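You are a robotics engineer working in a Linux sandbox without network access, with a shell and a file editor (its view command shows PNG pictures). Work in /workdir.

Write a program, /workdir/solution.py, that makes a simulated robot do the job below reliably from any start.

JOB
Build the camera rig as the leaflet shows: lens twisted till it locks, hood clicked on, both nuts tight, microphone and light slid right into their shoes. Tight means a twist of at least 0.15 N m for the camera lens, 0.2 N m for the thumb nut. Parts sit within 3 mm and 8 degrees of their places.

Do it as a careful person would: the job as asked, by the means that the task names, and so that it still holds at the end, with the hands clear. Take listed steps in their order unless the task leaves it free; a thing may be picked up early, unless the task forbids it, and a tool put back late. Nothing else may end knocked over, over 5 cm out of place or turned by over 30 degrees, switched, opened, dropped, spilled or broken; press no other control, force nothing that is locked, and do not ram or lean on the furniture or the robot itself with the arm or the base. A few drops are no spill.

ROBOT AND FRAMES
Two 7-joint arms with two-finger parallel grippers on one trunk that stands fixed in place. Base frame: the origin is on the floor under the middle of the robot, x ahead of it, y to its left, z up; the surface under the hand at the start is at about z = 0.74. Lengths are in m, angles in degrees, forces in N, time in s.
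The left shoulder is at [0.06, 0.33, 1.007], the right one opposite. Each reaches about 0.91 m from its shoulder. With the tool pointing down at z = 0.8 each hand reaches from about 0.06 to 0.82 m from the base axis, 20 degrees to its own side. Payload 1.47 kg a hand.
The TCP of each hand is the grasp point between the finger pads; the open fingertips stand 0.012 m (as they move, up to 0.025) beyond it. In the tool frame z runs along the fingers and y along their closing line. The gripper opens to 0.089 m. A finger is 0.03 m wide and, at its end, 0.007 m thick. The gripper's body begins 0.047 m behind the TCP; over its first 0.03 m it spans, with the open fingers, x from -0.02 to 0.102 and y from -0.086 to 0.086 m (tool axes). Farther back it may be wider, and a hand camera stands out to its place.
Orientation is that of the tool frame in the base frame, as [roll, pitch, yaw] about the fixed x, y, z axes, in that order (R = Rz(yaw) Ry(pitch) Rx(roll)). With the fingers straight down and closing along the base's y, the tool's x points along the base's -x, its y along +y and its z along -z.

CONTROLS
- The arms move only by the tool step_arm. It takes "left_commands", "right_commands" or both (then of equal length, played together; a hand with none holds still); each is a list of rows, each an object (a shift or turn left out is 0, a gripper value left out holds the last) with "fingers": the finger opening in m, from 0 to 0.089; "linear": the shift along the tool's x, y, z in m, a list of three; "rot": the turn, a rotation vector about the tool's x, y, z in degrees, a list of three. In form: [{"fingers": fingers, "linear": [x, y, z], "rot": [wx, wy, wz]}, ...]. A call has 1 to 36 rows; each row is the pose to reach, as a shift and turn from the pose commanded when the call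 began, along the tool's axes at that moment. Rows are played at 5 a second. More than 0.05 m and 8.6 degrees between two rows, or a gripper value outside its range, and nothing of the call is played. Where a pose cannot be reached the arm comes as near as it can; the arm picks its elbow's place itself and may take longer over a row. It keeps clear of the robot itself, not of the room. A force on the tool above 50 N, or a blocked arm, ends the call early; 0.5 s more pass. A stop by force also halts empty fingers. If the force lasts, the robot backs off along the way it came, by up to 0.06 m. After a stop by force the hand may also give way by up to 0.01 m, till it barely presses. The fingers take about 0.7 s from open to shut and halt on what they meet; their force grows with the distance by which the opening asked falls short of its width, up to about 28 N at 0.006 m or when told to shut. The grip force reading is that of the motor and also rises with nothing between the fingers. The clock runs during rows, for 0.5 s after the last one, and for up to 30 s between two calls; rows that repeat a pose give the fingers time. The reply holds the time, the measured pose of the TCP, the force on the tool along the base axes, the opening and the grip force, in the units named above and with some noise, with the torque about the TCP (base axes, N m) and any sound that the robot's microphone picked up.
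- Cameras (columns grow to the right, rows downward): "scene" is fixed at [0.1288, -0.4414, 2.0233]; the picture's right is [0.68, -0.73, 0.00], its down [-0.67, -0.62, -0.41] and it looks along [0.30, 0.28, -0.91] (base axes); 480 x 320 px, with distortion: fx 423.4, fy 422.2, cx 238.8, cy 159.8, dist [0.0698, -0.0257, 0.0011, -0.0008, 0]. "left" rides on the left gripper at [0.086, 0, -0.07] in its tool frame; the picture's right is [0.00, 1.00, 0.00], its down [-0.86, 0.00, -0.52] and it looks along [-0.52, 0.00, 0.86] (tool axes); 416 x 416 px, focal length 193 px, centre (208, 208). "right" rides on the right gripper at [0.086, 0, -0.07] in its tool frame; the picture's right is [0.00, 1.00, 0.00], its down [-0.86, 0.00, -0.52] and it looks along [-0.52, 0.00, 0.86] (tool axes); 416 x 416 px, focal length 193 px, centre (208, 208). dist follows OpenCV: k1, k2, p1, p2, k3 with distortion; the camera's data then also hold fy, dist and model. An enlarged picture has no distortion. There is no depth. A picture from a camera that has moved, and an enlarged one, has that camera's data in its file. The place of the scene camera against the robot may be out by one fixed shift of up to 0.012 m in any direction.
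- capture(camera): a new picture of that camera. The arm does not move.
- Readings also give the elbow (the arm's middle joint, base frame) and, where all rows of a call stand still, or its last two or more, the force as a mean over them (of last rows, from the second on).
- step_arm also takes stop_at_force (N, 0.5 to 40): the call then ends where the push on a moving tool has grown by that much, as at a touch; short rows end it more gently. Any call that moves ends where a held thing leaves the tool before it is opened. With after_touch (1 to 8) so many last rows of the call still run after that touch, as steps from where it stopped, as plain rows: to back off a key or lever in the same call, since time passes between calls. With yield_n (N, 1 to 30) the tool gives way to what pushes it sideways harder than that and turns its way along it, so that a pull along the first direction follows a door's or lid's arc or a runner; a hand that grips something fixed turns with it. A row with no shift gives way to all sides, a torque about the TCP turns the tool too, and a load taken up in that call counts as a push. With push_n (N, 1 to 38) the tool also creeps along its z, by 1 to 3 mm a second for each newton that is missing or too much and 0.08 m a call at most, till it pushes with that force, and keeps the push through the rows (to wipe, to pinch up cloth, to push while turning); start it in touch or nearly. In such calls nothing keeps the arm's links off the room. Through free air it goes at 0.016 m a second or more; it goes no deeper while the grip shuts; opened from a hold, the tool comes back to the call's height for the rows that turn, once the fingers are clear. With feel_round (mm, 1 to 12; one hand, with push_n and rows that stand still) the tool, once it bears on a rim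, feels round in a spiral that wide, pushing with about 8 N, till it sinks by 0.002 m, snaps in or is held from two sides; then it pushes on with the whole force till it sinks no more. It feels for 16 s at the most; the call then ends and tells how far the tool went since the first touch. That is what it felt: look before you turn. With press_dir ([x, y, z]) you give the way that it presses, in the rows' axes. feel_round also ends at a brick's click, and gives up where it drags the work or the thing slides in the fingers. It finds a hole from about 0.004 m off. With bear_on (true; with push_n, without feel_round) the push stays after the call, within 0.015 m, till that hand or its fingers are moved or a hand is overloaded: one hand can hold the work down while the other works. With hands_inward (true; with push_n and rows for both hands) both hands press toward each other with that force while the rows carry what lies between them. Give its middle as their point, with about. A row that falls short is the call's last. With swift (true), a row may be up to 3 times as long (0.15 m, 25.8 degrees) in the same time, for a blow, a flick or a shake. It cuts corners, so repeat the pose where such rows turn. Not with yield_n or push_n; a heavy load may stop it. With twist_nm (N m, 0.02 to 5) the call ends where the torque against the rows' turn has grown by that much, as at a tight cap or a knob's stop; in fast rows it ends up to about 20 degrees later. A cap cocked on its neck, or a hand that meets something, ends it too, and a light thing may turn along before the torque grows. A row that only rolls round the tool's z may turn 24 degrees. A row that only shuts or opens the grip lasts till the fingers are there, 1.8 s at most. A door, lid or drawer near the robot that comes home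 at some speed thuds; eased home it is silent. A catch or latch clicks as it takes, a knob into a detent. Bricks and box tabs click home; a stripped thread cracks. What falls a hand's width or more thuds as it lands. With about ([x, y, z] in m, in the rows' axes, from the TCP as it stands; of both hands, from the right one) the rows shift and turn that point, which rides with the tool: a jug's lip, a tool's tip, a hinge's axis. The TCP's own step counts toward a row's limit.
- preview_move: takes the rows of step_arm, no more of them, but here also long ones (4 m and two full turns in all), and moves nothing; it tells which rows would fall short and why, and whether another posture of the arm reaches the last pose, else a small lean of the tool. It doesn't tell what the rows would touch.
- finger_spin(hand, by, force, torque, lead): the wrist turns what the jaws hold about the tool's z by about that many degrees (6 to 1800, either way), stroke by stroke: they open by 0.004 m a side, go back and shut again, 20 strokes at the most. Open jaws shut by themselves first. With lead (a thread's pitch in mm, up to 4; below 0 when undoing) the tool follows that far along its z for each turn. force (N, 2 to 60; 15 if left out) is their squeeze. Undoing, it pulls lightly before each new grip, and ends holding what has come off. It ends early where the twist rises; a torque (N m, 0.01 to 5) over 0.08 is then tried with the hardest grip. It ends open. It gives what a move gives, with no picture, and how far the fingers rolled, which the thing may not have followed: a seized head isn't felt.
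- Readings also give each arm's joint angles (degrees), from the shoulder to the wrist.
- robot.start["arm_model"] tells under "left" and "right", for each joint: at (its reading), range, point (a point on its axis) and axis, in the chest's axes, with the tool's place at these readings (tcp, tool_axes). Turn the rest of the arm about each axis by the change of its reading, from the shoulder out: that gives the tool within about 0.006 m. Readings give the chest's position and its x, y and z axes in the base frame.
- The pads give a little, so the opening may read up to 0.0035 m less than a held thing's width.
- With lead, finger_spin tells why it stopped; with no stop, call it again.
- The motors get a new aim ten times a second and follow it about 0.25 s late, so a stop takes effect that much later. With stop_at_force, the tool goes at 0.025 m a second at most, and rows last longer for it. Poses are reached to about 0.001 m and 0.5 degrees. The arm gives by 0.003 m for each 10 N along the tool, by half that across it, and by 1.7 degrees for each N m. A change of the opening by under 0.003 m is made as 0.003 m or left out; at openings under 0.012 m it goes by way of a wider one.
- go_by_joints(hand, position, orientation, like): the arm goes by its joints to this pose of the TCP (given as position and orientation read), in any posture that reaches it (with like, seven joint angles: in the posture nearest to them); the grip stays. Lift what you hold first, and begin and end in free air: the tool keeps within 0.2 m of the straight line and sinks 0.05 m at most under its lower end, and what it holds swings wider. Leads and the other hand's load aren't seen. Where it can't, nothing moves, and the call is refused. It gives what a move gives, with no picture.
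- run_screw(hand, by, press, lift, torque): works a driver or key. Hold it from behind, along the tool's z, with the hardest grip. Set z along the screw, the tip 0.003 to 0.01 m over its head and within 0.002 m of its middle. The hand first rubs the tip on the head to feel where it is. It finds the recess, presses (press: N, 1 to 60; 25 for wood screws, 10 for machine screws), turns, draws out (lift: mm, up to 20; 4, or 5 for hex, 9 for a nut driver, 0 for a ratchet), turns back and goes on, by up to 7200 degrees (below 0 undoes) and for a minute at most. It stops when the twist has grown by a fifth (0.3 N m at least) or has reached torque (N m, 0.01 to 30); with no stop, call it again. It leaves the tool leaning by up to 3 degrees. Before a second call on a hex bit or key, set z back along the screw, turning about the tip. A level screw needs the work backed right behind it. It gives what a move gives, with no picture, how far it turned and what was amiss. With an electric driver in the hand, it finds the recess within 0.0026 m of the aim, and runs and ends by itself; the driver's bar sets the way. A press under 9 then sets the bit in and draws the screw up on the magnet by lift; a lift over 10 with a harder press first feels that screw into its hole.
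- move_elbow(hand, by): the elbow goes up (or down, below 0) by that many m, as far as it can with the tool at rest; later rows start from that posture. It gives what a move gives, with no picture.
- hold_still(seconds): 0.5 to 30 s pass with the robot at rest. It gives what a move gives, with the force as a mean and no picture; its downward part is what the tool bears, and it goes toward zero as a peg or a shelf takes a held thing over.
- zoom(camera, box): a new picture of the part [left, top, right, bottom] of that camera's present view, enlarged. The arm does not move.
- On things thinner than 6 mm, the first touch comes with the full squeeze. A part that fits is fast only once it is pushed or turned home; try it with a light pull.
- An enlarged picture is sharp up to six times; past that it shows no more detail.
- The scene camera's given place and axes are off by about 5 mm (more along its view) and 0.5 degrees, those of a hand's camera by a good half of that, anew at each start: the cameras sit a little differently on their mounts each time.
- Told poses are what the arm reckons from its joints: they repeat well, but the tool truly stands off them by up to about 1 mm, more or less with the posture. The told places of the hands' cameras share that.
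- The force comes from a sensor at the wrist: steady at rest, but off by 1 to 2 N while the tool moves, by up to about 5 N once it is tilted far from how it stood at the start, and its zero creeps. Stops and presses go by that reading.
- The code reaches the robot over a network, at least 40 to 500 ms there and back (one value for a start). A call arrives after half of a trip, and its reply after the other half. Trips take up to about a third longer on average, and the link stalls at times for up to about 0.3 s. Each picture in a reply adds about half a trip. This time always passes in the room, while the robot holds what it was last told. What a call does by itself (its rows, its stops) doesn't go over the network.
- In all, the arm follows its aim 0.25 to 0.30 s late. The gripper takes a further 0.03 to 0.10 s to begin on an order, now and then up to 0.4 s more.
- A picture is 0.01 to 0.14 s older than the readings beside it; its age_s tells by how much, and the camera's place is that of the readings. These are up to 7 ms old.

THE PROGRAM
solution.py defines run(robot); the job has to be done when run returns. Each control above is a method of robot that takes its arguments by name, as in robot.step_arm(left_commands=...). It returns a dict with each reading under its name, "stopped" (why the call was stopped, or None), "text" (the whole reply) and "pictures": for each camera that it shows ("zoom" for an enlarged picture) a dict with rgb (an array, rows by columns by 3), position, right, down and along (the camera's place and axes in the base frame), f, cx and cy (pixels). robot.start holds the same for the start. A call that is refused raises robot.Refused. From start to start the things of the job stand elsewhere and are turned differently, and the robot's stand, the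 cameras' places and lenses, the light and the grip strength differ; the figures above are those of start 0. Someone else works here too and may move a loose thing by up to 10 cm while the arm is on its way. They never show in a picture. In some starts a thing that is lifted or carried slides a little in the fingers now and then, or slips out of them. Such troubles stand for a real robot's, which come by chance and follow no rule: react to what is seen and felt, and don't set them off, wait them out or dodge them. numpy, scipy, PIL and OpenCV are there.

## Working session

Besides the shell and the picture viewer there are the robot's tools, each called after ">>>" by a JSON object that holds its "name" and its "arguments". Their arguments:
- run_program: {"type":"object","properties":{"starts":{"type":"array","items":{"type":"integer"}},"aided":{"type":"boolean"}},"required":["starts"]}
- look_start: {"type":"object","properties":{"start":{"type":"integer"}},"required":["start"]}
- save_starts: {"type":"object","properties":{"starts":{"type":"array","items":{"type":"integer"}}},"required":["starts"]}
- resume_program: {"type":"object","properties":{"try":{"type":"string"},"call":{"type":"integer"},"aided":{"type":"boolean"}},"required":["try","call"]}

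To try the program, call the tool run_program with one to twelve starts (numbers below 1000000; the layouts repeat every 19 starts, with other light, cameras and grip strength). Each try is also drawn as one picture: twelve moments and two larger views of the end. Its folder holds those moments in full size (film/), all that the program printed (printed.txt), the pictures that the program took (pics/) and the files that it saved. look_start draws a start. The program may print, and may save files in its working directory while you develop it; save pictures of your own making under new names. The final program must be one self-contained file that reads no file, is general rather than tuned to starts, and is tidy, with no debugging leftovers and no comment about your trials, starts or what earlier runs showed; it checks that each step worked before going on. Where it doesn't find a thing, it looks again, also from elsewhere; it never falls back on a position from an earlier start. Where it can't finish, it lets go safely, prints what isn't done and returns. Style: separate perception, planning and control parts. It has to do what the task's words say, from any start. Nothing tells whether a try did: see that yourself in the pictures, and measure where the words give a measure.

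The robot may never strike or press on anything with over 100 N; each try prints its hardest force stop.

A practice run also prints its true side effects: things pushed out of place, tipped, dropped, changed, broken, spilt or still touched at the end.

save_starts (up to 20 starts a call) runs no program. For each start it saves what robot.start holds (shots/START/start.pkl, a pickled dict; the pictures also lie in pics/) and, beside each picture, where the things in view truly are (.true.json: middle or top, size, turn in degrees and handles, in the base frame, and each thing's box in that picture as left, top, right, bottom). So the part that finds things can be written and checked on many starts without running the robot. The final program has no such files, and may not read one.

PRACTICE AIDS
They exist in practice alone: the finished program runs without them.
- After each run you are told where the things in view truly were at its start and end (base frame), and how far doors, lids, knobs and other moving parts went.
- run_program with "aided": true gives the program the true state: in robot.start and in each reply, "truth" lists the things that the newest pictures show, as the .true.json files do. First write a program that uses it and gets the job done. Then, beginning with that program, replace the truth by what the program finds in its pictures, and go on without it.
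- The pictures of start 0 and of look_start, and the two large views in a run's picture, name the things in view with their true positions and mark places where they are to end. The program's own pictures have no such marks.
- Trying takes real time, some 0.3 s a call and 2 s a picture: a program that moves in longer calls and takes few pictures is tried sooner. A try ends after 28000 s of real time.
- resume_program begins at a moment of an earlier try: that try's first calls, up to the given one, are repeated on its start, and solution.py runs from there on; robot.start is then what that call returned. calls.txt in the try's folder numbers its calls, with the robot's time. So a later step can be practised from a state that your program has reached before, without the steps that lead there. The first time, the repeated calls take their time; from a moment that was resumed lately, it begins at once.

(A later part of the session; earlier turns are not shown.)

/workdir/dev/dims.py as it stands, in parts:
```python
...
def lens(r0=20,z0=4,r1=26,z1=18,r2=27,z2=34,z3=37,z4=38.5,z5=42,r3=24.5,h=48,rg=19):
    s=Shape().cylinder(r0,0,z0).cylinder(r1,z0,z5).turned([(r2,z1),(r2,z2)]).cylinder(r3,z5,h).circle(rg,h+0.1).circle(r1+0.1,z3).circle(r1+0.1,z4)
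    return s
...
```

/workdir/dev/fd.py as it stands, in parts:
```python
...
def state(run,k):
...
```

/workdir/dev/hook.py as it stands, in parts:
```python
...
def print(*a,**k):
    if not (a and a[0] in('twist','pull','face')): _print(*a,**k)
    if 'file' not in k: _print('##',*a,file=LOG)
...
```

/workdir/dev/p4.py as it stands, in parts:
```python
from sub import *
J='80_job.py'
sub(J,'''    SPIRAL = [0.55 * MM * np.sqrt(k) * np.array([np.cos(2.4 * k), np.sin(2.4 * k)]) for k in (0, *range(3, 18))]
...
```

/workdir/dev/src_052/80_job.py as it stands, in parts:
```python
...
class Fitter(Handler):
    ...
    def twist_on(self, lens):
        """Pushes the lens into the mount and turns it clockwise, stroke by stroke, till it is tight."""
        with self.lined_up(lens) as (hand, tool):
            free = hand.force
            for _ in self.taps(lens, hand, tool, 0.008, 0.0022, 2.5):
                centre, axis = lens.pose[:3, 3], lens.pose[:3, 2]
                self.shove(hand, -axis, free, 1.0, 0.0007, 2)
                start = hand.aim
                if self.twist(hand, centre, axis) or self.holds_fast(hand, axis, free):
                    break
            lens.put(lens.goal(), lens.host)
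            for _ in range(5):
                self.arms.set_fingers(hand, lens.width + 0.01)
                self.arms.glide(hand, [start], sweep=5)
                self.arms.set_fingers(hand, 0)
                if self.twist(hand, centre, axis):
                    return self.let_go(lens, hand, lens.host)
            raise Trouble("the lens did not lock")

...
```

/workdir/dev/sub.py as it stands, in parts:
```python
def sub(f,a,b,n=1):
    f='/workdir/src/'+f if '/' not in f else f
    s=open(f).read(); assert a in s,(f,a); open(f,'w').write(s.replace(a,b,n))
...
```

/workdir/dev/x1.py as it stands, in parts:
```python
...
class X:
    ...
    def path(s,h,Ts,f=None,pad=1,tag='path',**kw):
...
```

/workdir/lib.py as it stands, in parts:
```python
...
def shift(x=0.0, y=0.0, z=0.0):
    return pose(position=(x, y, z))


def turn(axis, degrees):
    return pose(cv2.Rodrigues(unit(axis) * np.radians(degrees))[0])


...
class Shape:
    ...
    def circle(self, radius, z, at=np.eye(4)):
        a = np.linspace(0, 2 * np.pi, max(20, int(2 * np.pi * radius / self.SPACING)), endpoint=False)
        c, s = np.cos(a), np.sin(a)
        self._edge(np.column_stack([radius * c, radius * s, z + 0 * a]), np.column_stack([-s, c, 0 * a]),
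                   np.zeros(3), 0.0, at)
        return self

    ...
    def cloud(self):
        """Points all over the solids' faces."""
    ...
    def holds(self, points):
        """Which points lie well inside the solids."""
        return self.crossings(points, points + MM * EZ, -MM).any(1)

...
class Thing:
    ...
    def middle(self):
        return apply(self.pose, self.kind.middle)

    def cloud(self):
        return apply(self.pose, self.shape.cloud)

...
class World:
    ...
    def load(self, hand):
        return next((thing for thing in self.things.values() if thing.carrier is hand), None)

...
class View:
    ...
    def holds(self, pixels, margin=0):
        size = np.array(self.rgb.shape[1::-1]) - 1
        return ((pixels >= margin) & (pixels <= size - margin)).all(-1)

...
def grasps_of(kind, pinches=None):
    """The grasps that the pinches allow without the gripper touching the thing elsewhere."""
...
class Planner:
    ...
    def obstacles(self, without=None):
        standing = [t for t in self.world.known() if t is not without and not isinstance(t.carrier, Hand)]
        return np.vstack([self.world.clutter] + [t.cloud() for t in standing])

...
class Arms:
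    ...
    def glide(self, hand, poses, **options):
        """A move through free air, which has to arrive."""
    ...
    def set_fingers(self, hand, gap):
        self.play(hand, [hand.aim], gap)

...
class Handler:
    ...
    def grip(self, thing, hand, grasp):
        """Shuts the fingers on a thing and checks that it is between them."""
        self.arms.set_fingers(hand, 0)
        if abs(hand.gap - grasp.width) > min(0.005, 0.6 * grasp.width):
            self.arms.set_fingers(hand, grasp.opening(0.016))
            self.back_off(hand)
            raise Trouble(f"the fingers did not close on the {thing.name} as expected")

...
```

>>> {"name": "resume_program", "arguments": {"try": "052_start201", "call": 173, "aided": true}}

```text
start 201: the program ran to its end; ended at 402 s after 2 calls; force stops 0; side effects: rig lens is still touched; picture: runs/055_start201/film.png
truly, at the start (base frame, m): rig base middle [0.678, -0.219, 0.793], turned -91.0 degrees; video camera middle [0.477, -0.108, 0.765], turned -77.0 degrees; battery pack middle [0.778, -0.425, 0.765], turned -21.0 degrees; top bar middle [0.785, -0.213, 0.762], turned -95.0 degrees; wooden grip middle [0.572, -0.131, 0.777], turned -20.0 degrees; wooden grip middle [0.55, -0.23, 0.777], turned 12.0 degrees; shotgun microphone middle [0.455, 0.014, 0.758], turned 138.0 degrees; video light middle [0.48, -0.419, 0.77], turned -148.0 degrees; amber filter middle [0.688, -0.458, 0.774], turned -126.0 degrees; camera lens middle [0.449, -0.231, 0.764], turned 115.0 degrees; lens hood middle [0.492, -0.334, 0.751], turned 168.0 degrees; thumb nut middle [0.69, 0.017, 0.747], turned -115.0 degrees; thumb nut middle [0.627, 0.012, 0.747], turned 86.0 degrees; large sail middle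 [0.505, -0.558, 0.784], turned -90.0 degrees; large sail middle [0.505, -0.613, 0.784], turned -90.0 degrees; filter block middle [0.688, -0.458, 0.749], turned -126.0 degrees
truly, at the end (base frame, m): rig base middle [0.678, -0.219, 0.793], turned -91.0 degrees; video camera middle [0.658, -0.218, 0.787], turned -91.0 degrees; battery pack middle [0.71, -0.219, 0.778], turned 89.0 degrees; top bar middle [0.785, -0.213, 0.762], turned -95.0 degrees; wooden grip middle [0.572, -0.131, 0.777], turned -20.0 degrees; wooden grip middle [0.451, -0.11, 0.777], turned 12.0 degrees; shotgun microphone middle [0.455, 0.014, 0.758], turned 138.0 degrees; video light middle [0.48, -0.419, 0.77], turned -148.0 degrees; amber filter middle [0.688, -0.458, 0.774], turned -126.0 degrees; camera lens middle [0.614, -0.218, 0.786], turned 89.0 degrees; lens hood middle [0.492, -0.334, 0.751], turned 168.0 degrees; thumb nut middle [0.69, 0.017, 0.747], turned -115.0 degrees; thumb nut middle [0.627, 0.012, 0.747], turned 86.0 degrees; bar rest middle [0.785, -0.213, 0.747], turned -95.0 degrees; filter block middle [0.688, -0.458, 0.749], turned -126.0 degrees; rig leaflet middle [0.948, -0.174, 0.873], turned -87.0 degrees
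['t: 400.4', 'right_position: [0.5676, -0.2232, 0.8002]', 'right_orientation: [144.5, 40.6, 154.8]', 'right_force: [1.9, 1.4, -1.8]', 'right_ft_torque: [0.06, -0.13, -0.04]', 'right_finger_gap: 0.0448', 'right_gripper_force: 20.9', 'right_joint angles: [-67.4, 53.1, 67.5, 133.9, -156.8, 23.6, -43.0]', 'right_elbow: [0.1989, -0.5389, 1.1671]', "right joints allow a turn about the tool's z of: [280.0, -170.0]", 'stopped in row 14 (right hand): the torque grew by the amount asked; the commanded pose is now the measured one']
[('rig base', [0.678, -0.219, 0.793], -91.0, 0), ('video camera', [0.658, -0.218, 0.787], -91.0, 90), ('camera lens', [0.614, -0.218, 0.786], 89.0, 90)]
```

```bash
cd /workdir; ls runs/055_start201/pics runs/052_start201/pics | grep -E '^(1[4-9][0-9]|00[0-3])_.*png' | tr '\n' ' '; python3 - <<'E'
import cv2,glob,numpy as np
fs=sorted(glob.glob('/workdir/runs/055_start201/pics/*.png'))[-2:]+sorted(glob.glob('/workdir/runs/052_start201/pics/15[56]*.png'))+sorted(glob.glob('/workdir/runs/052_start201/pics/14[56]*.png'))
print(fs)
ims=[cv2.resize(cv2.imread(f),(500,500)) for f in fs]
ims=[(255*(i/255.)**0.7).astype(np.uint8) for i in ims]
while len(ims)<6: ims.append(ims[0]*0)
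cv2.imwrite('/workdir/pics/m.png',np.vstack([np.hstack(ims[:3]),np.hstack(ims[3:6])]))
E
```

```text
000_left.png 000_right.png 000_scene.png 143_zoom.png 144_zoom.png 151_zoom.png 154_zoom.png 158_zoom.png 165_zoom.png 170_zoom.png 172_zoom.png 177_zoom.png 178_zoom.png 183_zoom.png 184_zoom.png 188_zoom.png 189_zoom.png ['/workdir/runs/055_start201/pics/210_left.png', '/workdir/runs/055_start201/pics/211_right.png']
```

View /workdir/pics/m.png

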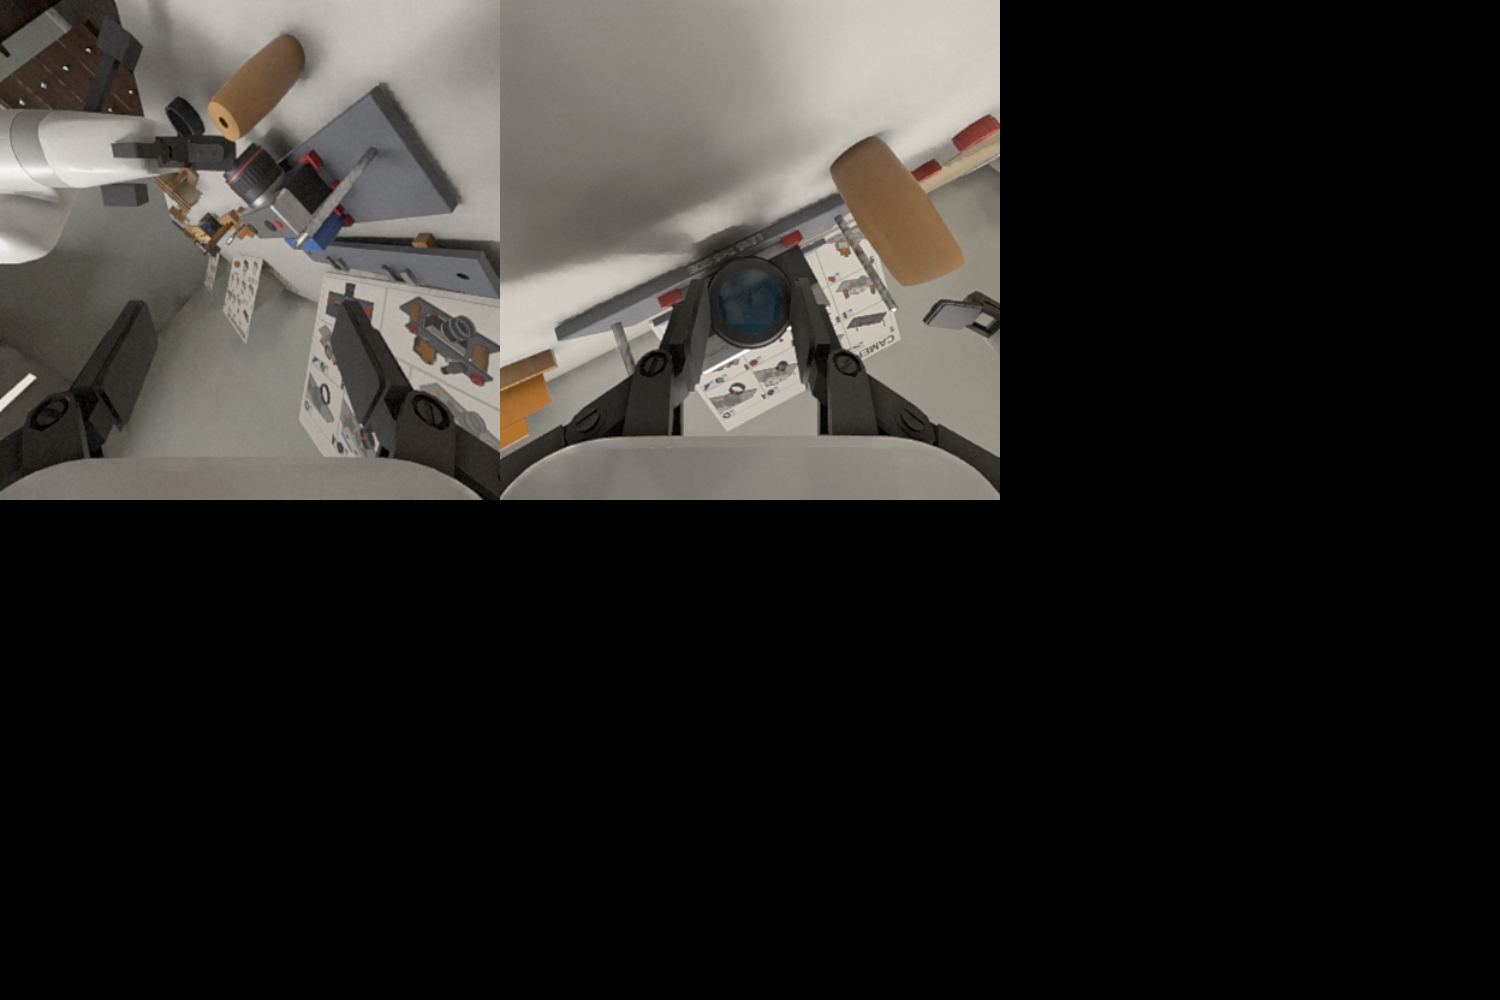

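```bash
cd /workdir; python3 - <<'E'
import cv2,glob,numpy as np
fs=[f'/workdir/runs/052_start201/pics/{n}_zoom.png' for n in (172,177,178,183,184,188,189)]
import os
fs=sorted(glob.glob('/workdir/runs/052_start201/pics/*_zoom.png'))
print([os.path.basename(f)[:3] for f in fs][25:60])
fs=[f for f in fs if 170<=int(os.path.basename(f)[:3])<=210][:12]
ims=[cv2.resize(cv2.imread(f),(375,375)) for f in fs]
ims=[(255*(i/255.)**0.7).astype(np.uint8) for i in ims]
for i,f in zip(ims,fs): cv2.putText(i,os.path.basename(f)[:3],(5,20),0,0.7,(0,255,255),2)
while len(ims)<12: ims.append(ims[0]*0)
cv2.imwrite('/workdir/pics/m.png',np.vstack([np.hstack(ims[k:k+4]) for k in (0,4,8)]))
E
```

```text
['130', '131', '134', '135', '143', '144', '151', '154', '158', '165', '170', '172', '177', '178', '183', '184', '188', '189', '264', '282', '287', '289', '294', '304', '305', '309', '310', '319', '320', '338', '344', '346', '350', '355', '356']
```

View /workdir/pics/m.png

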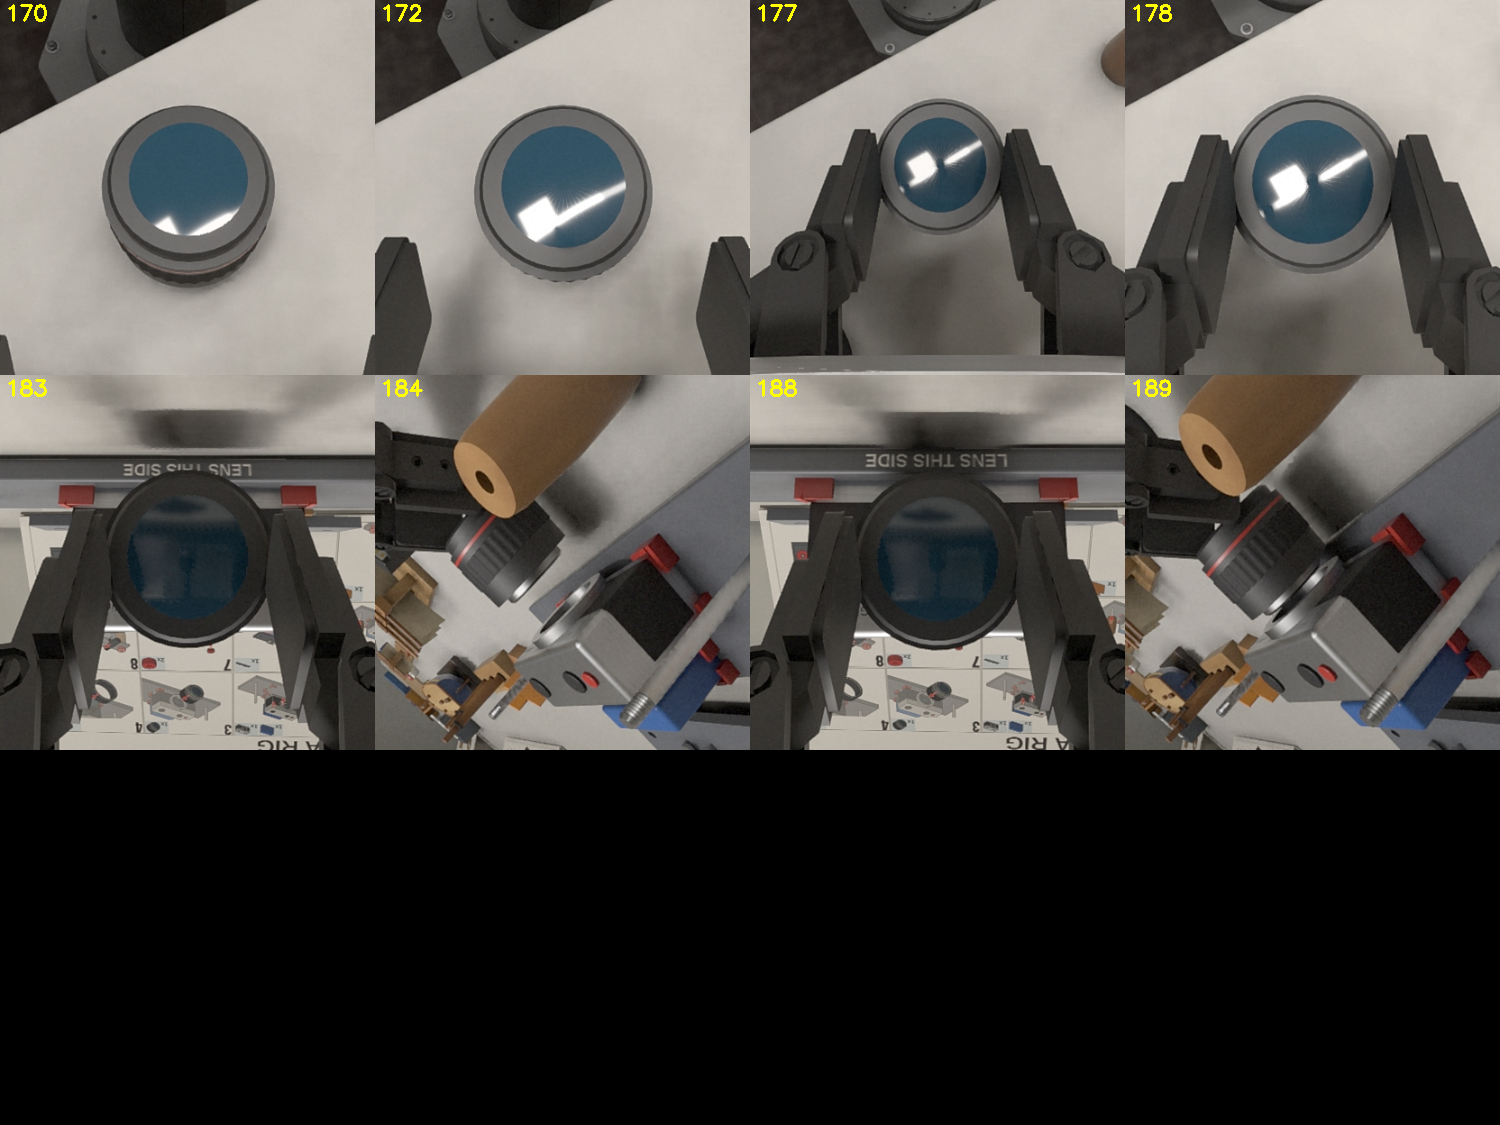

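```bash
cd /workdir; cat dev/sub.py dev/sr.py dev/fd.py; ls runs/051_start125/fit | tail -12; ls runs/051_start126/fit | tail -8; ls runs/051_start127/fit | tail -8
```

```text
def sub(f,a,b,n=1):
    f='/workdir/src/'+f if '/' not in f else f
    s=open(f).read(); assert a in s,(f,a); open(f,'w').write(s.replace(a,b,n))
def between(f,a,b,new):
    f='/workdir/src/'+f; s=open(f).read(); i=s.index(a); j=s.index(b,i) if b else len(s); open(f,'w').write(s[:i]+new+s[j:])
# offline search tools
from rf import *
def loads(f):
    d,views=load(f)
    for v,g in zip(views,d['grippers']): v.grippers=[(gripper_shape(0.088),at) for at in g]
    W.clutter,W.bare=d['clutter'],d['bare']
    return d,views
def true_of(d,name):
    return [u for k,u in d['truth'] if k==name.split()[-1]]
def draw(views,things,point,out,size=0.09,n=4):
    ims=[]
    for v in nearest_views(views,point,n):
        seen=apply(inverse(v.camera),point); c=v.project(seen); r=size*v.f/seen[2]; s=180/r
        M=np.array([[s,0,180-s*c[0]],[0,s,180-s*c[1]]])
        im=cv2.warpAffine((255*(v.rgb/255.)**0.75).astype(np.uint8),M,(360,360),flags=cv2.INTER_CUBIC)
        for k,t in enumerate(things):
            at=inverse(v.camera)@t.pose
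            o=Outline(v,t.shape,lambda x:at,None,[]); o.trace(0)
            for p in o.pixels(0): cv2.circle(im,tuple(int(a) for a in (M[:,:2]@p+M[:,2])*16),10,[(0,255,0),(255,0,255),(0,255,255),(255,255,0)][k%4],-1,cv2.LINE_AA,4)
        ims.append(im)
    im=np.hstack(ims+[np.zeros((360,360,3),np.uint8)]*(n-len(ims)))[...,::-1]
    if out: cv2.imwrite(out,im)
    return im
# offline: which fallen filters can be taken
from ds import *
from scipy.optimize import linprog
def state(run,k):
    st=pickle.load(open(glob.glob(f'/workdir/runs/{run}/state{k:02d}.pkl')[0],'rb'))
    n=int(run.split('start')[1])%19
    s0=pickle.load(open(f'/workdir/shots/{n}/start.pkl','rb')); W=World()
    class R: start=s0
    Arms(R,W.hands); Eyes(R,W); P=Planner(W,s0)
    W.clutter,W.bare=st['clutter'],st['bare']
    for nm,(c,l,f,w) in st['things'].items():
        t=W.things[nm]; t.carrier=W.things.get(c); t.local,t.found,t.width=l,f,w
        if t.fitted: t.local=t.seat; t.done=True
    for h in W.hands: h.joints=P.homes[h].joints; h.pose=h.aim=P.homes[h].poses[0]
    return W,P
def settle(t,where,pts):
    cl=apply(where,t.kind.cloud); c=apply(where,t.kind.middle); tree=cKDTree(cl[:,:2])
    under=pts[(tree.query(pts[:,:2])[0]<0.002)]
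    if len(under) and under[:,2].max()>TABLE_Z+0.025: return None
    Q=np.vstack([under,np.column_stack([cl[:,:2],np.full(len(cl),TABLE_Z)])])
    A=np.column_stack([Q[:,:2]-c[:2],np.ones(len(Q))]); r=linprog([0,0,1],A_ub=-A,b_ub=-(Q[:,2]-TABLE_Z),bounds=[(None,None)]*3)
    a,b,h=r.x; n=unit([-a,-b,1]); ang=angle_between(n,EZ)
    if ang>40: return None
    return raised(turn_about(c,np.cross(EZ,n),ang)@where if ang>0.1 else where,h),ang
def cases(run,count,seed):
    W,P=state(run,13); f=W.things['filter']; rng=np.random.default_rng(seed)
    W.clutter=np.vstack([W.clutter,f.cloud()[f.cloud()[:,2]<TABLE_Z+0.02]]); a,b=f.middle(),apply(f.goal(),f.kind.middle); f.last_seen=a
    pts=P.obstacles(f); pts=pts[np.linalg.norm((pts-a)[:,:2],axis=1)<0.3]; k=0
    while k<count:
        p=a+(b-a)*rng.uniform(0,0.8)**1.5+rng.normal(0,0.025,3)
        rest=f.kind.rests[1]; r=settle(f,flat_pose(*p[:2],rng.uniform(0,360))@shift(*-apply(rest,f.kind.middle)[:2])@rest,pts)
        if r: f.put(r[0]); k+=1; yield W,P,f,r[1]
if __name__=='__main__':
    n=ok=0
    for run in sys.argv[2:]:
        out=[]
        for W,P,f,ang in cases(run,int(sys.argv[1]),1):
            t0=time.time(); h=P.holds(f); r='D' if h and P.transfer(f,rig_site(f)) else 'S' if h and P.stopover(f) else 'h' if h else '-'
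            out.append('%s%.0f'%(r,ang)); n+=1; ok+=r in'DS'
        print(run,*out,flush=True)
    print(ok,n)
644_locate_held.pkl
644_locate_rig.pkl
648_locate_held.pkl
648_locate_rig.pkl
661_locate_rig.pkl
661_locate_seated.pkl
667_locate.pkl
669_locate.pkl
673_locate_held.pkl
690_locate_rig.pkl
690_review.pkl
690_search.pkl
468_locate_rig.pkl
468_locate_seated.pkl
473_locate.pkl
475_locate.pkl
479_locate_held.pkl
495_locate_rig.pkl
495_review.pkl
495_search.pkl
312_locate_seated.pkl
317_locate.pkl
319_locate.pkl
323_locate_held.pkl
324_locate_held.pkl
343_locate_rig.pkl
343_review.pkl
343_search.pkl
```

```bash
cd /workdir; cat src/34_find.py src/36_eyes.py
```

```text
# ======================================================================================
# Perception: finding things on the table
# ======================================================================================

def nearest_views(views, point, count):
    """The views that show a point largest."""
    seeing = []
    for view in views:
        seen = apply(inverse(view.camera), point)
        if view.holds(view.project(seen), 12) and view.open_pixels[tuple(view.project(seen)[::-1].astype(int))]:
            seeing.append((np.linalg.norm(seen) / view.f, view))
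    return [view for _, view in sorted(seeing, key=lambda s: s[0])[:count]]


class Chart:
    """The space over the table in cells, coloured from several views.

    Layer 0 tells whether some view sees the table or a known thing through the cell, the others how many
    views see each paint that the known things don't explain.
    """

    CELL, STOREY, STOREYS = 2.5 * MM, 5 * MM, 36
    CORNER, SIZE = np.array([0.12, -0.76]), (400, 520)

    def __init__(self, views, known=()):
        self.views, pictures = views, []
        for view in views:
            explained = view.explained(known)
            layers = [np.maximum(view.paints[0], explained), *(view.paints[1:] * (1 - 0.7 * explained)), 1]
            pictures.append([np.uint8(255 * layer * view.open_pixels) for layer in layers])
        self.cells = np.zeros((len(LAYERS), self.STOREYS, *self.SIZE), np.uint8)
        for k in range(self.STOREYS):
            plane = self.CELL * EY, self.CELL * EX, np.array([*self.CORNER, TABLE_Z + k * self.STOREY])
            total = np.zeros((len(LAYERS) + 1, *self.SIZE), np.uint16)
            for view, layers in zip(views, pictures):
                warped = np.array([cv2.warpPerspective(layer, view.homography(plane), self.SIZE[::-1],
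                                                       flags=cv2.INTER_LINEAR | cv2.WARP_INVERSE_MAP) for layer in layers])
                total += warped
                np.maximum(self.cells[0, k], warped[0], out=self.cells[0, k])
            self.cells[1:, k] = np.float32(255) * total[1:-1] / np.maximum(total[-1], 300)

    def cells_of(self, points):
        return tuple(np.clip(np.round((points[:, :2] - self.CORNER) / self.CELL), 0, np.array(self.SIZE) - 1).astype(int).T)

    def room(self, parts):
        """Points on everything but the parts, and points of the table's top that nothing else takes up.

        What lies beyond the farthest part counts as a bank that rises from there.
        """
        clouds = np.vstack([part.cloud() for part in parts])
        own = np.zeros(self.SIZE, bool)
        own[self.cells_of(clouds)] = True
        own = ndimage.distance_transform_edt(~own) * self.CELL
        foot = clouds[:, 0].max() + 0.02
        bare = ndimage.binary_opening(self.cells[0, 0] > 128, iterations=3)
        bare[int((foot - self.CORNER[0]) / self.CELL):] = False
        patches = ndimage.label(bare)[0]
        outline = cv2.convexHull(np.argwhere(patches == np.bincount(patches[bare]).argmax())[:, ::-1].astype(np.int32))
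        top = ndimage.binary_erosion(cv2.fillConvexPoly(np.zeros(self.SIZE, np.uint8), outline, 1), iterations=3)
        foreign = ndimage.binary_opening(top & (self.cells[0, 0] < 128) & (own > 0.012), iterations=3)
        solid = (self.cells[0] < 128) & ndimage.binary_dilation(foreign, iterations=6) & (own > 0.008)
        solid = np.logical_and.accumulate(solid | (np.arange(self.STOREYS) < 6)[:, None, None]) & solid
        k, i, j = np.nonzero((solid & ~ndimage.binary_erosion(solid))[:, ::2, ::2])
        clutter = np.column_stack([self.CORNER + 2 * self.CELL * np.column_stack([i, j]), TABLE_Z + k * self.STOREY])
        y, height = np.meshgrid(np.arange(-0.8, 0.5, 0.012), np.arange(0, 0.28, 0.01))
        bank = np.column_stack([foot + 0.7 * height.ravel(), y.ravel(), TABLE_Z + height.ravel()])
        free = top & (bare | (own < 0.012)) & ~ndimage.binary_dilation(foreign, iterations=6)
        return np.vstack([clutter, bank]), self.CORNER + self.CELL * np.argwhere(ndimage.binary_erosion(free, iterations=2))

    @staticmethod
    def stencil(kind, rest):
        """Points in a resting thing that show its paints from above, and points round it (paint 0)."""
        shape, dice = kind.shape_at(rest), np.random.default_rng(0)
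        n = int(kind.radius / (2 * MM)) + 6
        xy = np.stack(np.meshgrid(*[np.arange(-n, n + 1) * 2 * MM] * 2, indexing="ij"), -1)
        feet = np.column_stack([xy.reshape(-1, 2) + apply(rest, kind.middle)[:2], np.full(xy.size // 2, -MM)])
        tops = 0.2 * shape.crossings(apply(inverse(rest), feet), apply(inverse(rest), feet + 0.2 * EZ))
        top = tops.max(1).reshape(xy.shape[:2])
        paint = np.array([LAYERS.index(p) for p in shape.paints])[tops.argmax(1)].reshape(top.shape)
        low = 0.9 if len(set(kind.shape.paints)) > 1 else 0.1 if shape is kind.shape else 0.5
        away, nearest = ndimage.distance_transform_edt(top == 0, return_indices=True)
        groups = [(0, (away >= 2.5) & (away <= 4), 0.85 * top[tuple(nearest)])]
        for p in np.unique(paint[top > 0]):
            area = (top > 0) & (paint == p)
            core = ndimage.binary_erosion(area)
            groups.append((p, core if core.sum() > 0.3 * area.sum() else area, dice.uniform(low, 0.95, top.shape) * top))
        rows = []
        for p, area, z in groups:
            count = 40 if p == 0 else int(np.clip(5 * area.sum() ** 0.4, 4, 60))
            rows.append(dice.permutation(np.column_stack([xy[area], z[area], np.full(area.sum(), p)]))[:count])
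        return np.vstack(rows)

    def matches(self, kind, rest, count, near=None):
        """The places where a thing lying that way fits the colours best, as (score, pose).

        They are sought all over the table's top, or else at all heights near a point.
        """
        stencil, edge = self.stencil(kind, rest), 52
        storeys = np.clip(np.round(stencil[:, 2] / self.STOREY), 0, self.STOREYS - 1).astype(int)
        paints, low, high, stride, lifts = stencil[:, 3].astype(int), np.array((edge, edge)), np.array(self.SIZE) - edge, 1, 1
        if near is not None:
            low, high = np.clip(np.ravel(self.cells_of(near[None])) + [[-40], [40]], (low, low + 2), (high - 2, high))
            stride, lifts = 2, min(self.STOREYS - storeys.max(), 24)
        upright = abs(rest[2, 2]) > 0.99
        period = 180 if kind.fold == 2 and upright else 360
        turns = 1 if kind.round and upright else int(max(36, kind.radius / (1.6 * MM)) * period / 360 / stride)
        found = []
        for yaw in np.arange(turns) * period / turns:
            steps = np.clip(np.round(stencil[:, :2] @ turn(EZ, yaw)[:2, :2].T / self.CELL), -edge, edge).astype(int)
            sums = np.zeros((2, lifts, *-((low - high) // stride)), np.uint16)
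            for paint, k, (i, j), (m, n) in zip(paints, storeys, low + steps, high + steps):
                sums[min(paint, 1)] += self.cells[paint, k:k + lifts, i:m:stride, j:n:stride]
            score = sums[0].astype(np.float32) * sums[1] / (255 ** 2 * np.sum(paints == 0) * np.sum(paints > 0))
            for _ in range(count):
                k, i, j = np.unravel_index(score.argmax(), score.shape)
                place = (*self.CORNER + (low + stride * np.array((i, j))) * self.CELL, TABLE_Z + k * self.STOREY)
                found.append((score.max(), np.array(place), yaw))
                score[:, max(i - 10, 0):i + 11, max(j - 10, 0):j + 11] = 0
        best = []
        for score, place, yaw in sorted(found, key=lambda f: -f[0]):
            if all(np.linalg.norm(place - b[1]) > 0.02 or abs(wrap(yaw - b[2], period)) > 50 for b in best):
                best.append((score, place, yaw))
                if len(best) == count:
                    break
        centring = shift(*-apply(rest, kind.middle)[:2]) @ rest
        return [(score, shift(*place) @ turn(EZ, yaw) @ centring) for score, place, yaw in best]

    def guesses(self, kind, rests, near=None):
        return [(score * (1 if rest is kind.rests[0] else 0.9), where) for rest in rests
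                for score, where in self.matches(kind, rest, 14 if near is None else 3, near)]

    def verify(self, thing, others, guesses, rough=False):
        """The guess at a thing's pose, apart from the others, that its edges and paints bear out best; with its merit.

        A holder that has been emptied has nearly the paints of a full one, so there the edges count twice.
        """
        def fits_in(where):
            cloud = apply(where, thing.kind.cloud[::5])
            return (cloud[:, 2].min() > TABLE_Z - 0.005
                    and sum(other.shape.holds(apply(inverse(other.pose), cloud)).mean() for other in others) < 0.12)

        trial, best = Thing(thing.name, thing.kind), (0.0, None)
        for score, where in itertools.islice((g for g in sorted(guesses, key=lambda g: -g[0]) if fits_in(g[1])), 50):
            trial.put(where)
            views = nearest_views(self.views, trial.middle(), 4)
            if views and score > max(best[0], 0.2):
                if rough:
                    fit_things(views, [Freedom.propped(trial, 10)], (9, 7, 5, 4), others)
                hits = fit_things(views, [Freedom.resting(trial, 5)], (7, 5, 3, 2, 2)[2 * rough:], others)[trial]
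                edges = support(hits) ** (2 if thing.width and trial.shape is thing.kind.with_holder else 1)
                if fits_in(trial.pose):
                    best = max(best, (score * edges * likeness(views, trial, others), trial.pose), key=lambda b: b[0])
        return best


class Eyes:
    """Takes pictures with the hands' cameras and keeps the world's poses true to them."""

    SEEN = 0.5
    NEAR = (2.5, 1.8, 1.2, 0.8)

    def __init__(self, robot, world):
        self.robot, self.world = robot, world
        for hand in world.hands:
            picture = robot.start["pictures"][hand.name]
            hand.mount = inverse(hand.pose) @ camera_pose(picture)
            hand.tint = np.median(np.asarray(picture["rgb"])[-30:-5, 130:-130], (0, 1)) + 8

    def look(self, hand, points=None):
        """A view from a hand: all of its picture, or an enlarged part that holds the points."""
        if points is None:
            picture = self.robot.capture(camera=hand.name)["pictures"][hand.name]
        else:
            wide = self.robot.start["pictures"][hand.name]
            size = len(wide["rgb"])
            seen = apply(inverse(hand.pose @ hand.mount), points)
            pixels = np.clip(seen[:, :2] / np.maximum(seen[:, 2:], 0.02) * wide["f"] + size / 2, 0, size)
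            side = int(np.clip(1.15 * np.ptp(pixels, axis=0).max() + 16, 70, size))
            left, top = (int(v) for v in np.clip((pixels.min(0) + pixels.max(0) - side) / 2, 0, size - side))
            picture = self.robot.zoom(camera=hand.name, box=[left, top, left + side, top + side])["pictures"]["zoom"]
        hand.pose = camera_pose(picture) @ inverse(hand.mount)
        return View(picture, hand, [(gripper_shape(round(h.gap, 3)), h.pose) for h in self.world.hands])

    def fit(self, views, freedom, reaches=NEAR, align=False):
        """Fits a thing together with what is fitted to it."""
        rigid = [Freedom.seated(t) for t in self.world.riders(freedom.thing)]
        return fit_things(views, [freedom, *rigid], reaches, self.world.known(), align=align)

    def track(self, views, thing, freedom, play, span, degrees, doubt=0.08):
        """Fits a thing where it should be and at the likeliest poses round that; gives the support.

        Another pose has to fit better by the doubt to be believed.
        """
        here, things = thing.pose, [thing] + self.world.riders(thing)
        hits = self.fit(views, freedom(thing, play))[None]
        best, where = support(hits), thing.pose
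        needed = best + doubt
        for enough in (0.98, 0.9):
            if needed > enough:
                break
            thing.put(where, thing.carrier)
            moves = likely_moves(views, things, self.world.known(), *freedom(thing, play).moves(span, degrees), 5)
            for start in moves @ where:
                if np.abs(apply(start, thing.kind.cloud) - apply(where, thing.kind.cloud)).max() > 1.5 * MM:
                    thing.put(start, thing.carrier)
                    self.fit(views, freedom(thing, 2.0))
                    found = support(self.fit(views, freedom(thing, 1.0))[None], len(hits))
                    if found > needed:
                        needed, best, where = found, found, thing.pose
        thing.put(where if best > self.SEEN else here, thing.carrier)
        return best

    def locate(self, views, thing):
        """Measures a thing on the table near its known pose, either way round; tells whether it is there."""
        ways, standing = [], np.abs(thing.pose[2, :3]).argmax()
        reversible = thing.kind.fold == 1 or thing.kind.fold == 2 and standing < 2
        for span, degrees in ((14, 12), (6, 4))[:1 + reversible]:
            found = self.track(views, thing, Freedom.resting, 3.0, span, degrees)
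            ways.append((found + likeness(views, thing, self.world.known()), found, thing.pose))
            thing.put(turn_about(thing.middle(), thing.pose[:3, standing], 180) @ thing.pose)
        _, found, where = max(ways, key=lambda way: way[0])
        thing.put(where)
        return found > self.SEEN

    def locate_held(self, views, thing):
        """Measures how a thing lies in the fingers, where it may have slid or swung; tells whether it shows."""
        doubt = 0.2 if len(views) == 1 else 0.08
        found = self.track(views, thing, Freedom.held, 0.7, 14, 30, doubt)
        if found < 0.62:
            found = self.track(views, thing, Freedom.held, 0.7, 40, 24, max(0.2, 0.65 - found))
        return found > self.SEEN or self.track(views, thing, Freedom.askew, 3.0, 6, 8, doubt) > self.SEEN + 0.1

    def locate_rig(self, views):
        """Measures the base with all that is fitted to it, and aligns the views on it; tells whether it shows."""
        base = self.world.base
        base.put(flat_pose(*base.pose[:2, 3], yaw_of(base.pose)))
        seen = self.track(views, base, Freedom.resting, 1.5, 12, 5) > self.SEEN
        if seen:
            for view in views[1:]:
                view.doubt = 2.0
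            self.fit(views, Freedom.resting(base, 1.5), (5, 3.5) + self.NEAR, align=True)
        return seen

    def locate_seated(self, views, part):
        """Measures a part at its seat or on its way in; tells whether it shows there."""
        return self.track(views, part, Freedom.seated, 1.5, 24, 8) > self.SEEN

    def review(self, views):
        """Notes which things, of those that some views should show well, are no longer where they were left."""
        base = self.world.base
        near = nearest_views(views, base.middle(), 4)
        if base.known and len(near) > 1 and not self.locate_rig(near):
            base.lose()
        for thing in self.world.movable():
            near, here = nearest_views(views, thing.middle(), 3), thing.pose
            if len(near) < 2:
                continue
            hits = self.fit(near, (Freedom.seated if thing.fitted else Freedom.resting)(thing, 1.5), (2.5, 2))[None]
            shifted = thing.fitted and not thing.is_home()
            thing.put(here, thing.carrier)
            if len(hits) > 60 and (shifted or support(hits) < 0.45):
                thing.lose()

    def calibrate(self, views):
        """Fits how the cameras truly sit on the hands, from views of the base; tells whether they agree."""
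        for reaches in ((13, 10, 7, 4, 3), (4,) + self.NEAR):
            hits = fit_things(views, [Freedom.resting(self.world.base, 5)], reaches, calibrate={v.hand for v in views})
        return support(hits[None]) > 0.68

    def search(self, chart, things, least, rests=None):
        """Finds lost things in a chart, the large ones first; those that show with too little merit stay lost.

        A thing that has been seen before may also lie on others near that place, or at its seat. One that
        looks the same from both ends is taken to have turned the shorter way.
        """
        for thing in sorted(things, key=lambda t: -t.kind.radius):
            kind, others = thing.kind, self.world.known()
            resting = chart.guesses(kind, kind.rests[:rests])
            found = [chart.verify(thing, others, resting)]
            if found[0][0] < 0.6 and thing.last_seen is not None:
                close = [g for g in resting if np.linalg.norm((apply(g[1], kind.middle) - thing.last_seen)[:2]) < 0.12]
                found += [chart.verify(thing, others, guesses, True)
                          for guesses in (close, chart.guesses(kind, kind.leanings, thing.last_seen))]
                if thing.host in others:
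                    found.append(chart.verify(thing, others, [(0.8, thing.goal() @ shift(*s * thing.entry))
                                                              for s in (0, 0.5, 1, 1.4)]))
            merit, where = max(found, key=lambda f: f[0])
            if merit > least:
                if kind.mirrored and where[:3, 2] @ (thing.pose[:3, 2] + 0.5 * EZ) < 0:
                    where = where @ kind.end_over
                thing.put(where)
                if thing.host in others and thing.has_entered():
                    thing.put(where, thing.host)
            elif merit and thing.last_seen is None:
                thing.last_seen = apply(where, kind.middle)
```

```bash
cd /workdir; python3 - <<'E'
import sys; sys.path.insert(0,'dev')
from sub import *
sub('80_job.py','''                self.arms.glide(hand, [start], sweep=5)
                self.arms.set_fingers(hand, 0)
''','''                self.arms.glide(hand, [start], sweep=5)
                self.grip(lens, hand, grasps_of(lens.kind)[0])
''')
E
python3 build.py; cat dev/ds.py; for r in 125:690 126:495 127:343; do grep -a -A14 "^${r#*:} " runs/051_start${r%:*}/log.txt | grep -a -E "find|truly" | cut -c1-200; done
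```

```text
import sys,pickle,glob,time
sys.path.insert(0,'/workdir'); sys.path.insert(0,'/workdir/dev')
from lib import *
from show import sheet
np.set_printoptions(precision=4,suppress=True,linewidth=200)
NAMES={'rig base':'base','video camera':'camera','battery pack':'battery','top bar':'bar','wooden grip':'grip','shotgun microphone':'microphone','video light':'light','amber filter':'filter','camera lens':'lens','lens hood':'hood','thumb nut':'nut'}
def set_truth(W,truth):
    used=set()
    for t in truth:
        k=NAMES.get(t['name'])
        if not k: continue
        n=k if k in W.things else ('left '+k if 'left '+k not in used else 'right '+k)
        used.add(n)
        P=flat_pose(t['centre'][0],t['centre'][1],t['yaw'],t['foot_top_z'][0])
        m=W.things[n].kind.middle
        W.things[n].put(P@shift(-m[0],-m[1]))
def dataset(d):
    S=pickle.load(open(f'/workdir/runs/{d}/shots.pkl','rb'))
    W=World(); V=[]
    for s in S:
        h=W.hands[s['hand']=='right']
        v=View(s,h,[(gripper_shape(s['gaps'][k]),s['tools'][k]) for k in ('left','right')]); v.tag=s['tag']; v.q=s['q']
        h.mount=inverse(s['tools'][h.name])@v.told
        V.append(v)
    T=World(); set_truth(T,S[0]['start_truth'])
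    return W,V,T
SETS=[d.split('/')[-1] for d in sorted(glob.glob('/workdir/runs/020_*'))]
690 t1702 find>scan>look zoom    
       truly microphone [([0.606, -0.129, 0.752], 179.0, 83), ([0.606, -0.129, 0.752], 179.0, 83)]
       find microphone 0.63 (array([ 588.14, -129.03,  752.2 ]), 169, np.float64(0.0))
495 t1146 find>scan>look zoom    
       truly right nut [([0.621, -0.158, 0.747], -34.0, 180), ([0.544, 0.097, 0.843], 67.0, 0)]
       find right nut 0.71 (array([ 620.42, -158.4 ,  740.56]), 0, np.float64(1.0))
343 t762 find>scan>look zoom    
       truly bar [([0.746, -0.047, 0.761], -76.0, 0), ([0.746, -0.047, 0.761], -76.0, 0)]
       find bar 0.69 (array([745.47, -47.2 , 756.37]), -76, np.float64(1.0))
```

```bash
cd /workdir/dev; cat > ug.py <<'E'
from fd import *
import matplotlib; matplotlib.use('Agg'); import matplotlib.pyplot as plt
def case(run,idx,name,pos,yaw,rest):
    d=pickle.load(open(f'/workdir/runs/{run}/fit/{idx}_search.pkl','rb'))
    W,P=state(run,0)
    W.clutter,W.bare=d['clutter'],d['bare']
    for nm,(c,l,f,w) in d['things'].items():
        t=W.things[nm]; t.carrier=W.things.get(c); t.local,t.found,t.width=l,f,w
        if t.fitted: t.local=t.seat; t.done=True
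    t=W.things[name]; t.put(shift(*pos)@turn(EZ,yaw)@rest); t.last_seen=t.middle()
    return W,P,t
def three():
    yield case('051_start125',690,'microphone',(.5881,-.129,.7522),0,turn(EZ,179)@turn(EY,-90)) 
    yield case('051_start126',495,'right nut',(.6204,-.1584,.74),0,np.eye(4))
    yield case('051_start127',343,'bar',(.7455,-.0472,.7564),-76,np.eye(4))
if __name__=='__main__':
    fig,ax=plt.subplots(1,3,figsize=(18,6))
    for a,(W,P,t) in zip(ax,three()):
        pts=P.obstacles(t); c=t.middle(); pts=pts[np.linalg.norm((pts-c)[:,:2],axis=1)<0.22]; pts=pts[np.argsort(pts[:,2])]
        a.scatter(-pts[:,1],pts[:,0],c=pts[:,2],s=4,vmin=.74,vmax=.88,cmap='viridis'); cl=t.cloud(); a.scatter(-cl[:,1],cl[:,0],c='r',s=2); a.set_aspect('equal')
        print(t.name,c,len(P.holds(t)),len(grasps_of(t.kind)))
    plt.tight_layout(); plt.savefig('/workdir/pics/m.png',dpi=80)
E
python3 ug.py
```

```text
Traceback (most recent call last):
  File "/workdir/dev/ug.py", line 2, in <module>
    import matplotlib; matplotlib.use('Agg'); import matplotlib.pyplot as plt
    ^^^^^^^^^^^^^^^^^
ModuleNotFoundError: No module named 'matplotlib'
```

View /workdir/pics/m.png

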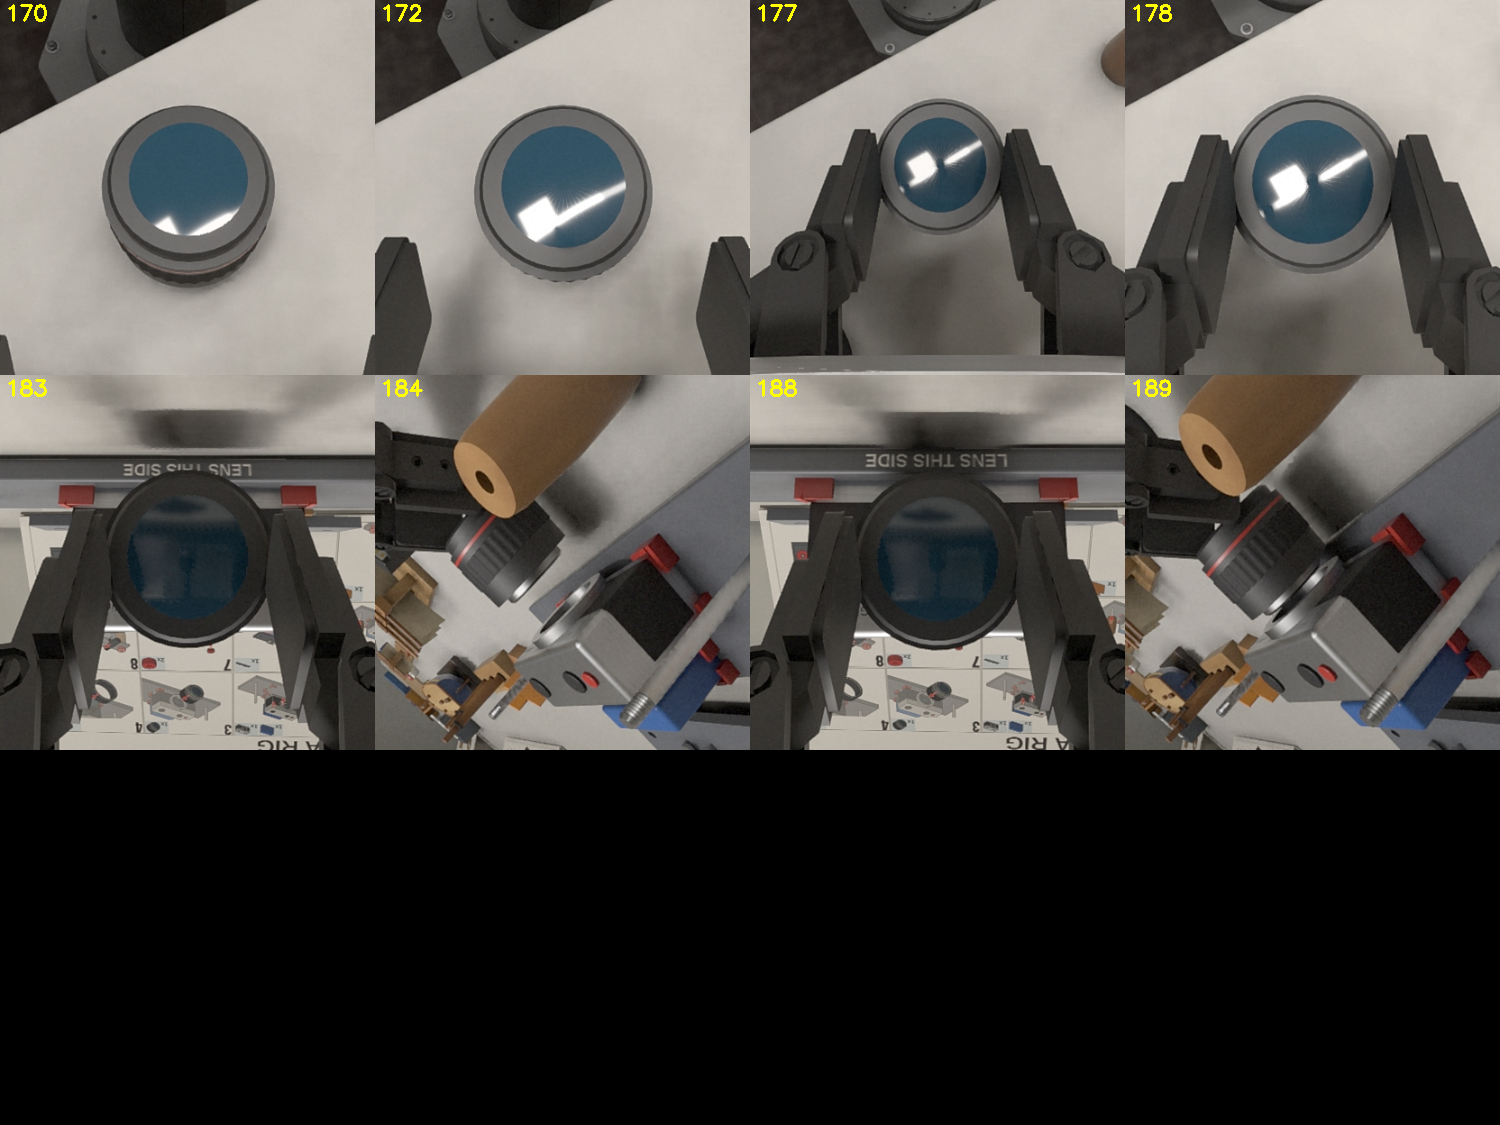

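```bash
cd /workdir/dev; cat > ug.py <<'E'
from fd import *
def case(run,idx,name,pos,yaw,rest):
    d=pickle.load(open(f'/workdir/runs/{run}/fit/{idx}_search.pkl','rb'))
    W,P=state(run,0 if os.path.exists(f'/workdir/runs/{run}/state00.pkl') else 1)
    W.clutter,W.bare=d['clutter'],d['bare']
    for nm,(c,l,f,w) in d['things'].items():
        t=W.things[nm]; t.carrier=W.things.get(c); t.local,t.found,t.width=l,f,w
        if t.fitted: t.local=t.seat; t.done=True
    t=W.things[name]; t.put(shift(*pos)@turn(EZ,yaw)@rest); t.last_seen=t.middle()
    return W,P,t
import os
def three():
    yield case('051_start125',690,'microphone',(.5881,-.129,.7522),0,turn(EZ,179)@turn(EY,-90)) 
    yield case('051_start126',495,'right nut',(.6204,-.1584,.74),0,np.eye(4))
    yield case('051_start127',343,'bar',(.7455,-.0472,.7564),-76,np.eye(4))
def top(P,t,more=(),size=500,span=0.2):
    pts=P.obstacles(t); c=t.middle(); pts=pts[np.argsort(pts[:,2])]; im=np.full((size,size,3),255,np.uint8)
    px=lambda p:(int(size/2-(p[1]-c[1])/span*size/2),int(size/2-(p[0]-c[0])/span*size/2))
    for p in pts:
        if np.abs(p-c)[:2].max()<span: cv2.circle(im,px(p),2,[int(v) for v in cv2.applyColorMap(np.uint8([[np.clip((p[2]-.74)/.14*255,0,255)]]),cv2.COLORMAP_VIRIDIS)[0,0]],-1)
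    for p in t.cloud(): cv2.circle(im,px(p),1,(0,0,255),-1)
    for cl,col in more:
        for p in cl: cv2.circle(im,px(p),1,col,-1)
    return im
if __name__=='__main__':
    ims=[]
    for W,P,t in three():
        ims.append(top(P,t)); print(t.name,t.middle(),len(P.holds(t)),len(grasps_of(t.kind)))
    cv2.imwrite('/workdir/pics/m.png',np.hstack(ims))
E
python3 ug.py
```

```text
microphone [ 0.6062 -0.1294  0.7522] 0 122
right nut [ 0.6204 -0.1584  0.7469] 0 52
bar [ 0.7455 -0.0472  0.7642] 0 524
```

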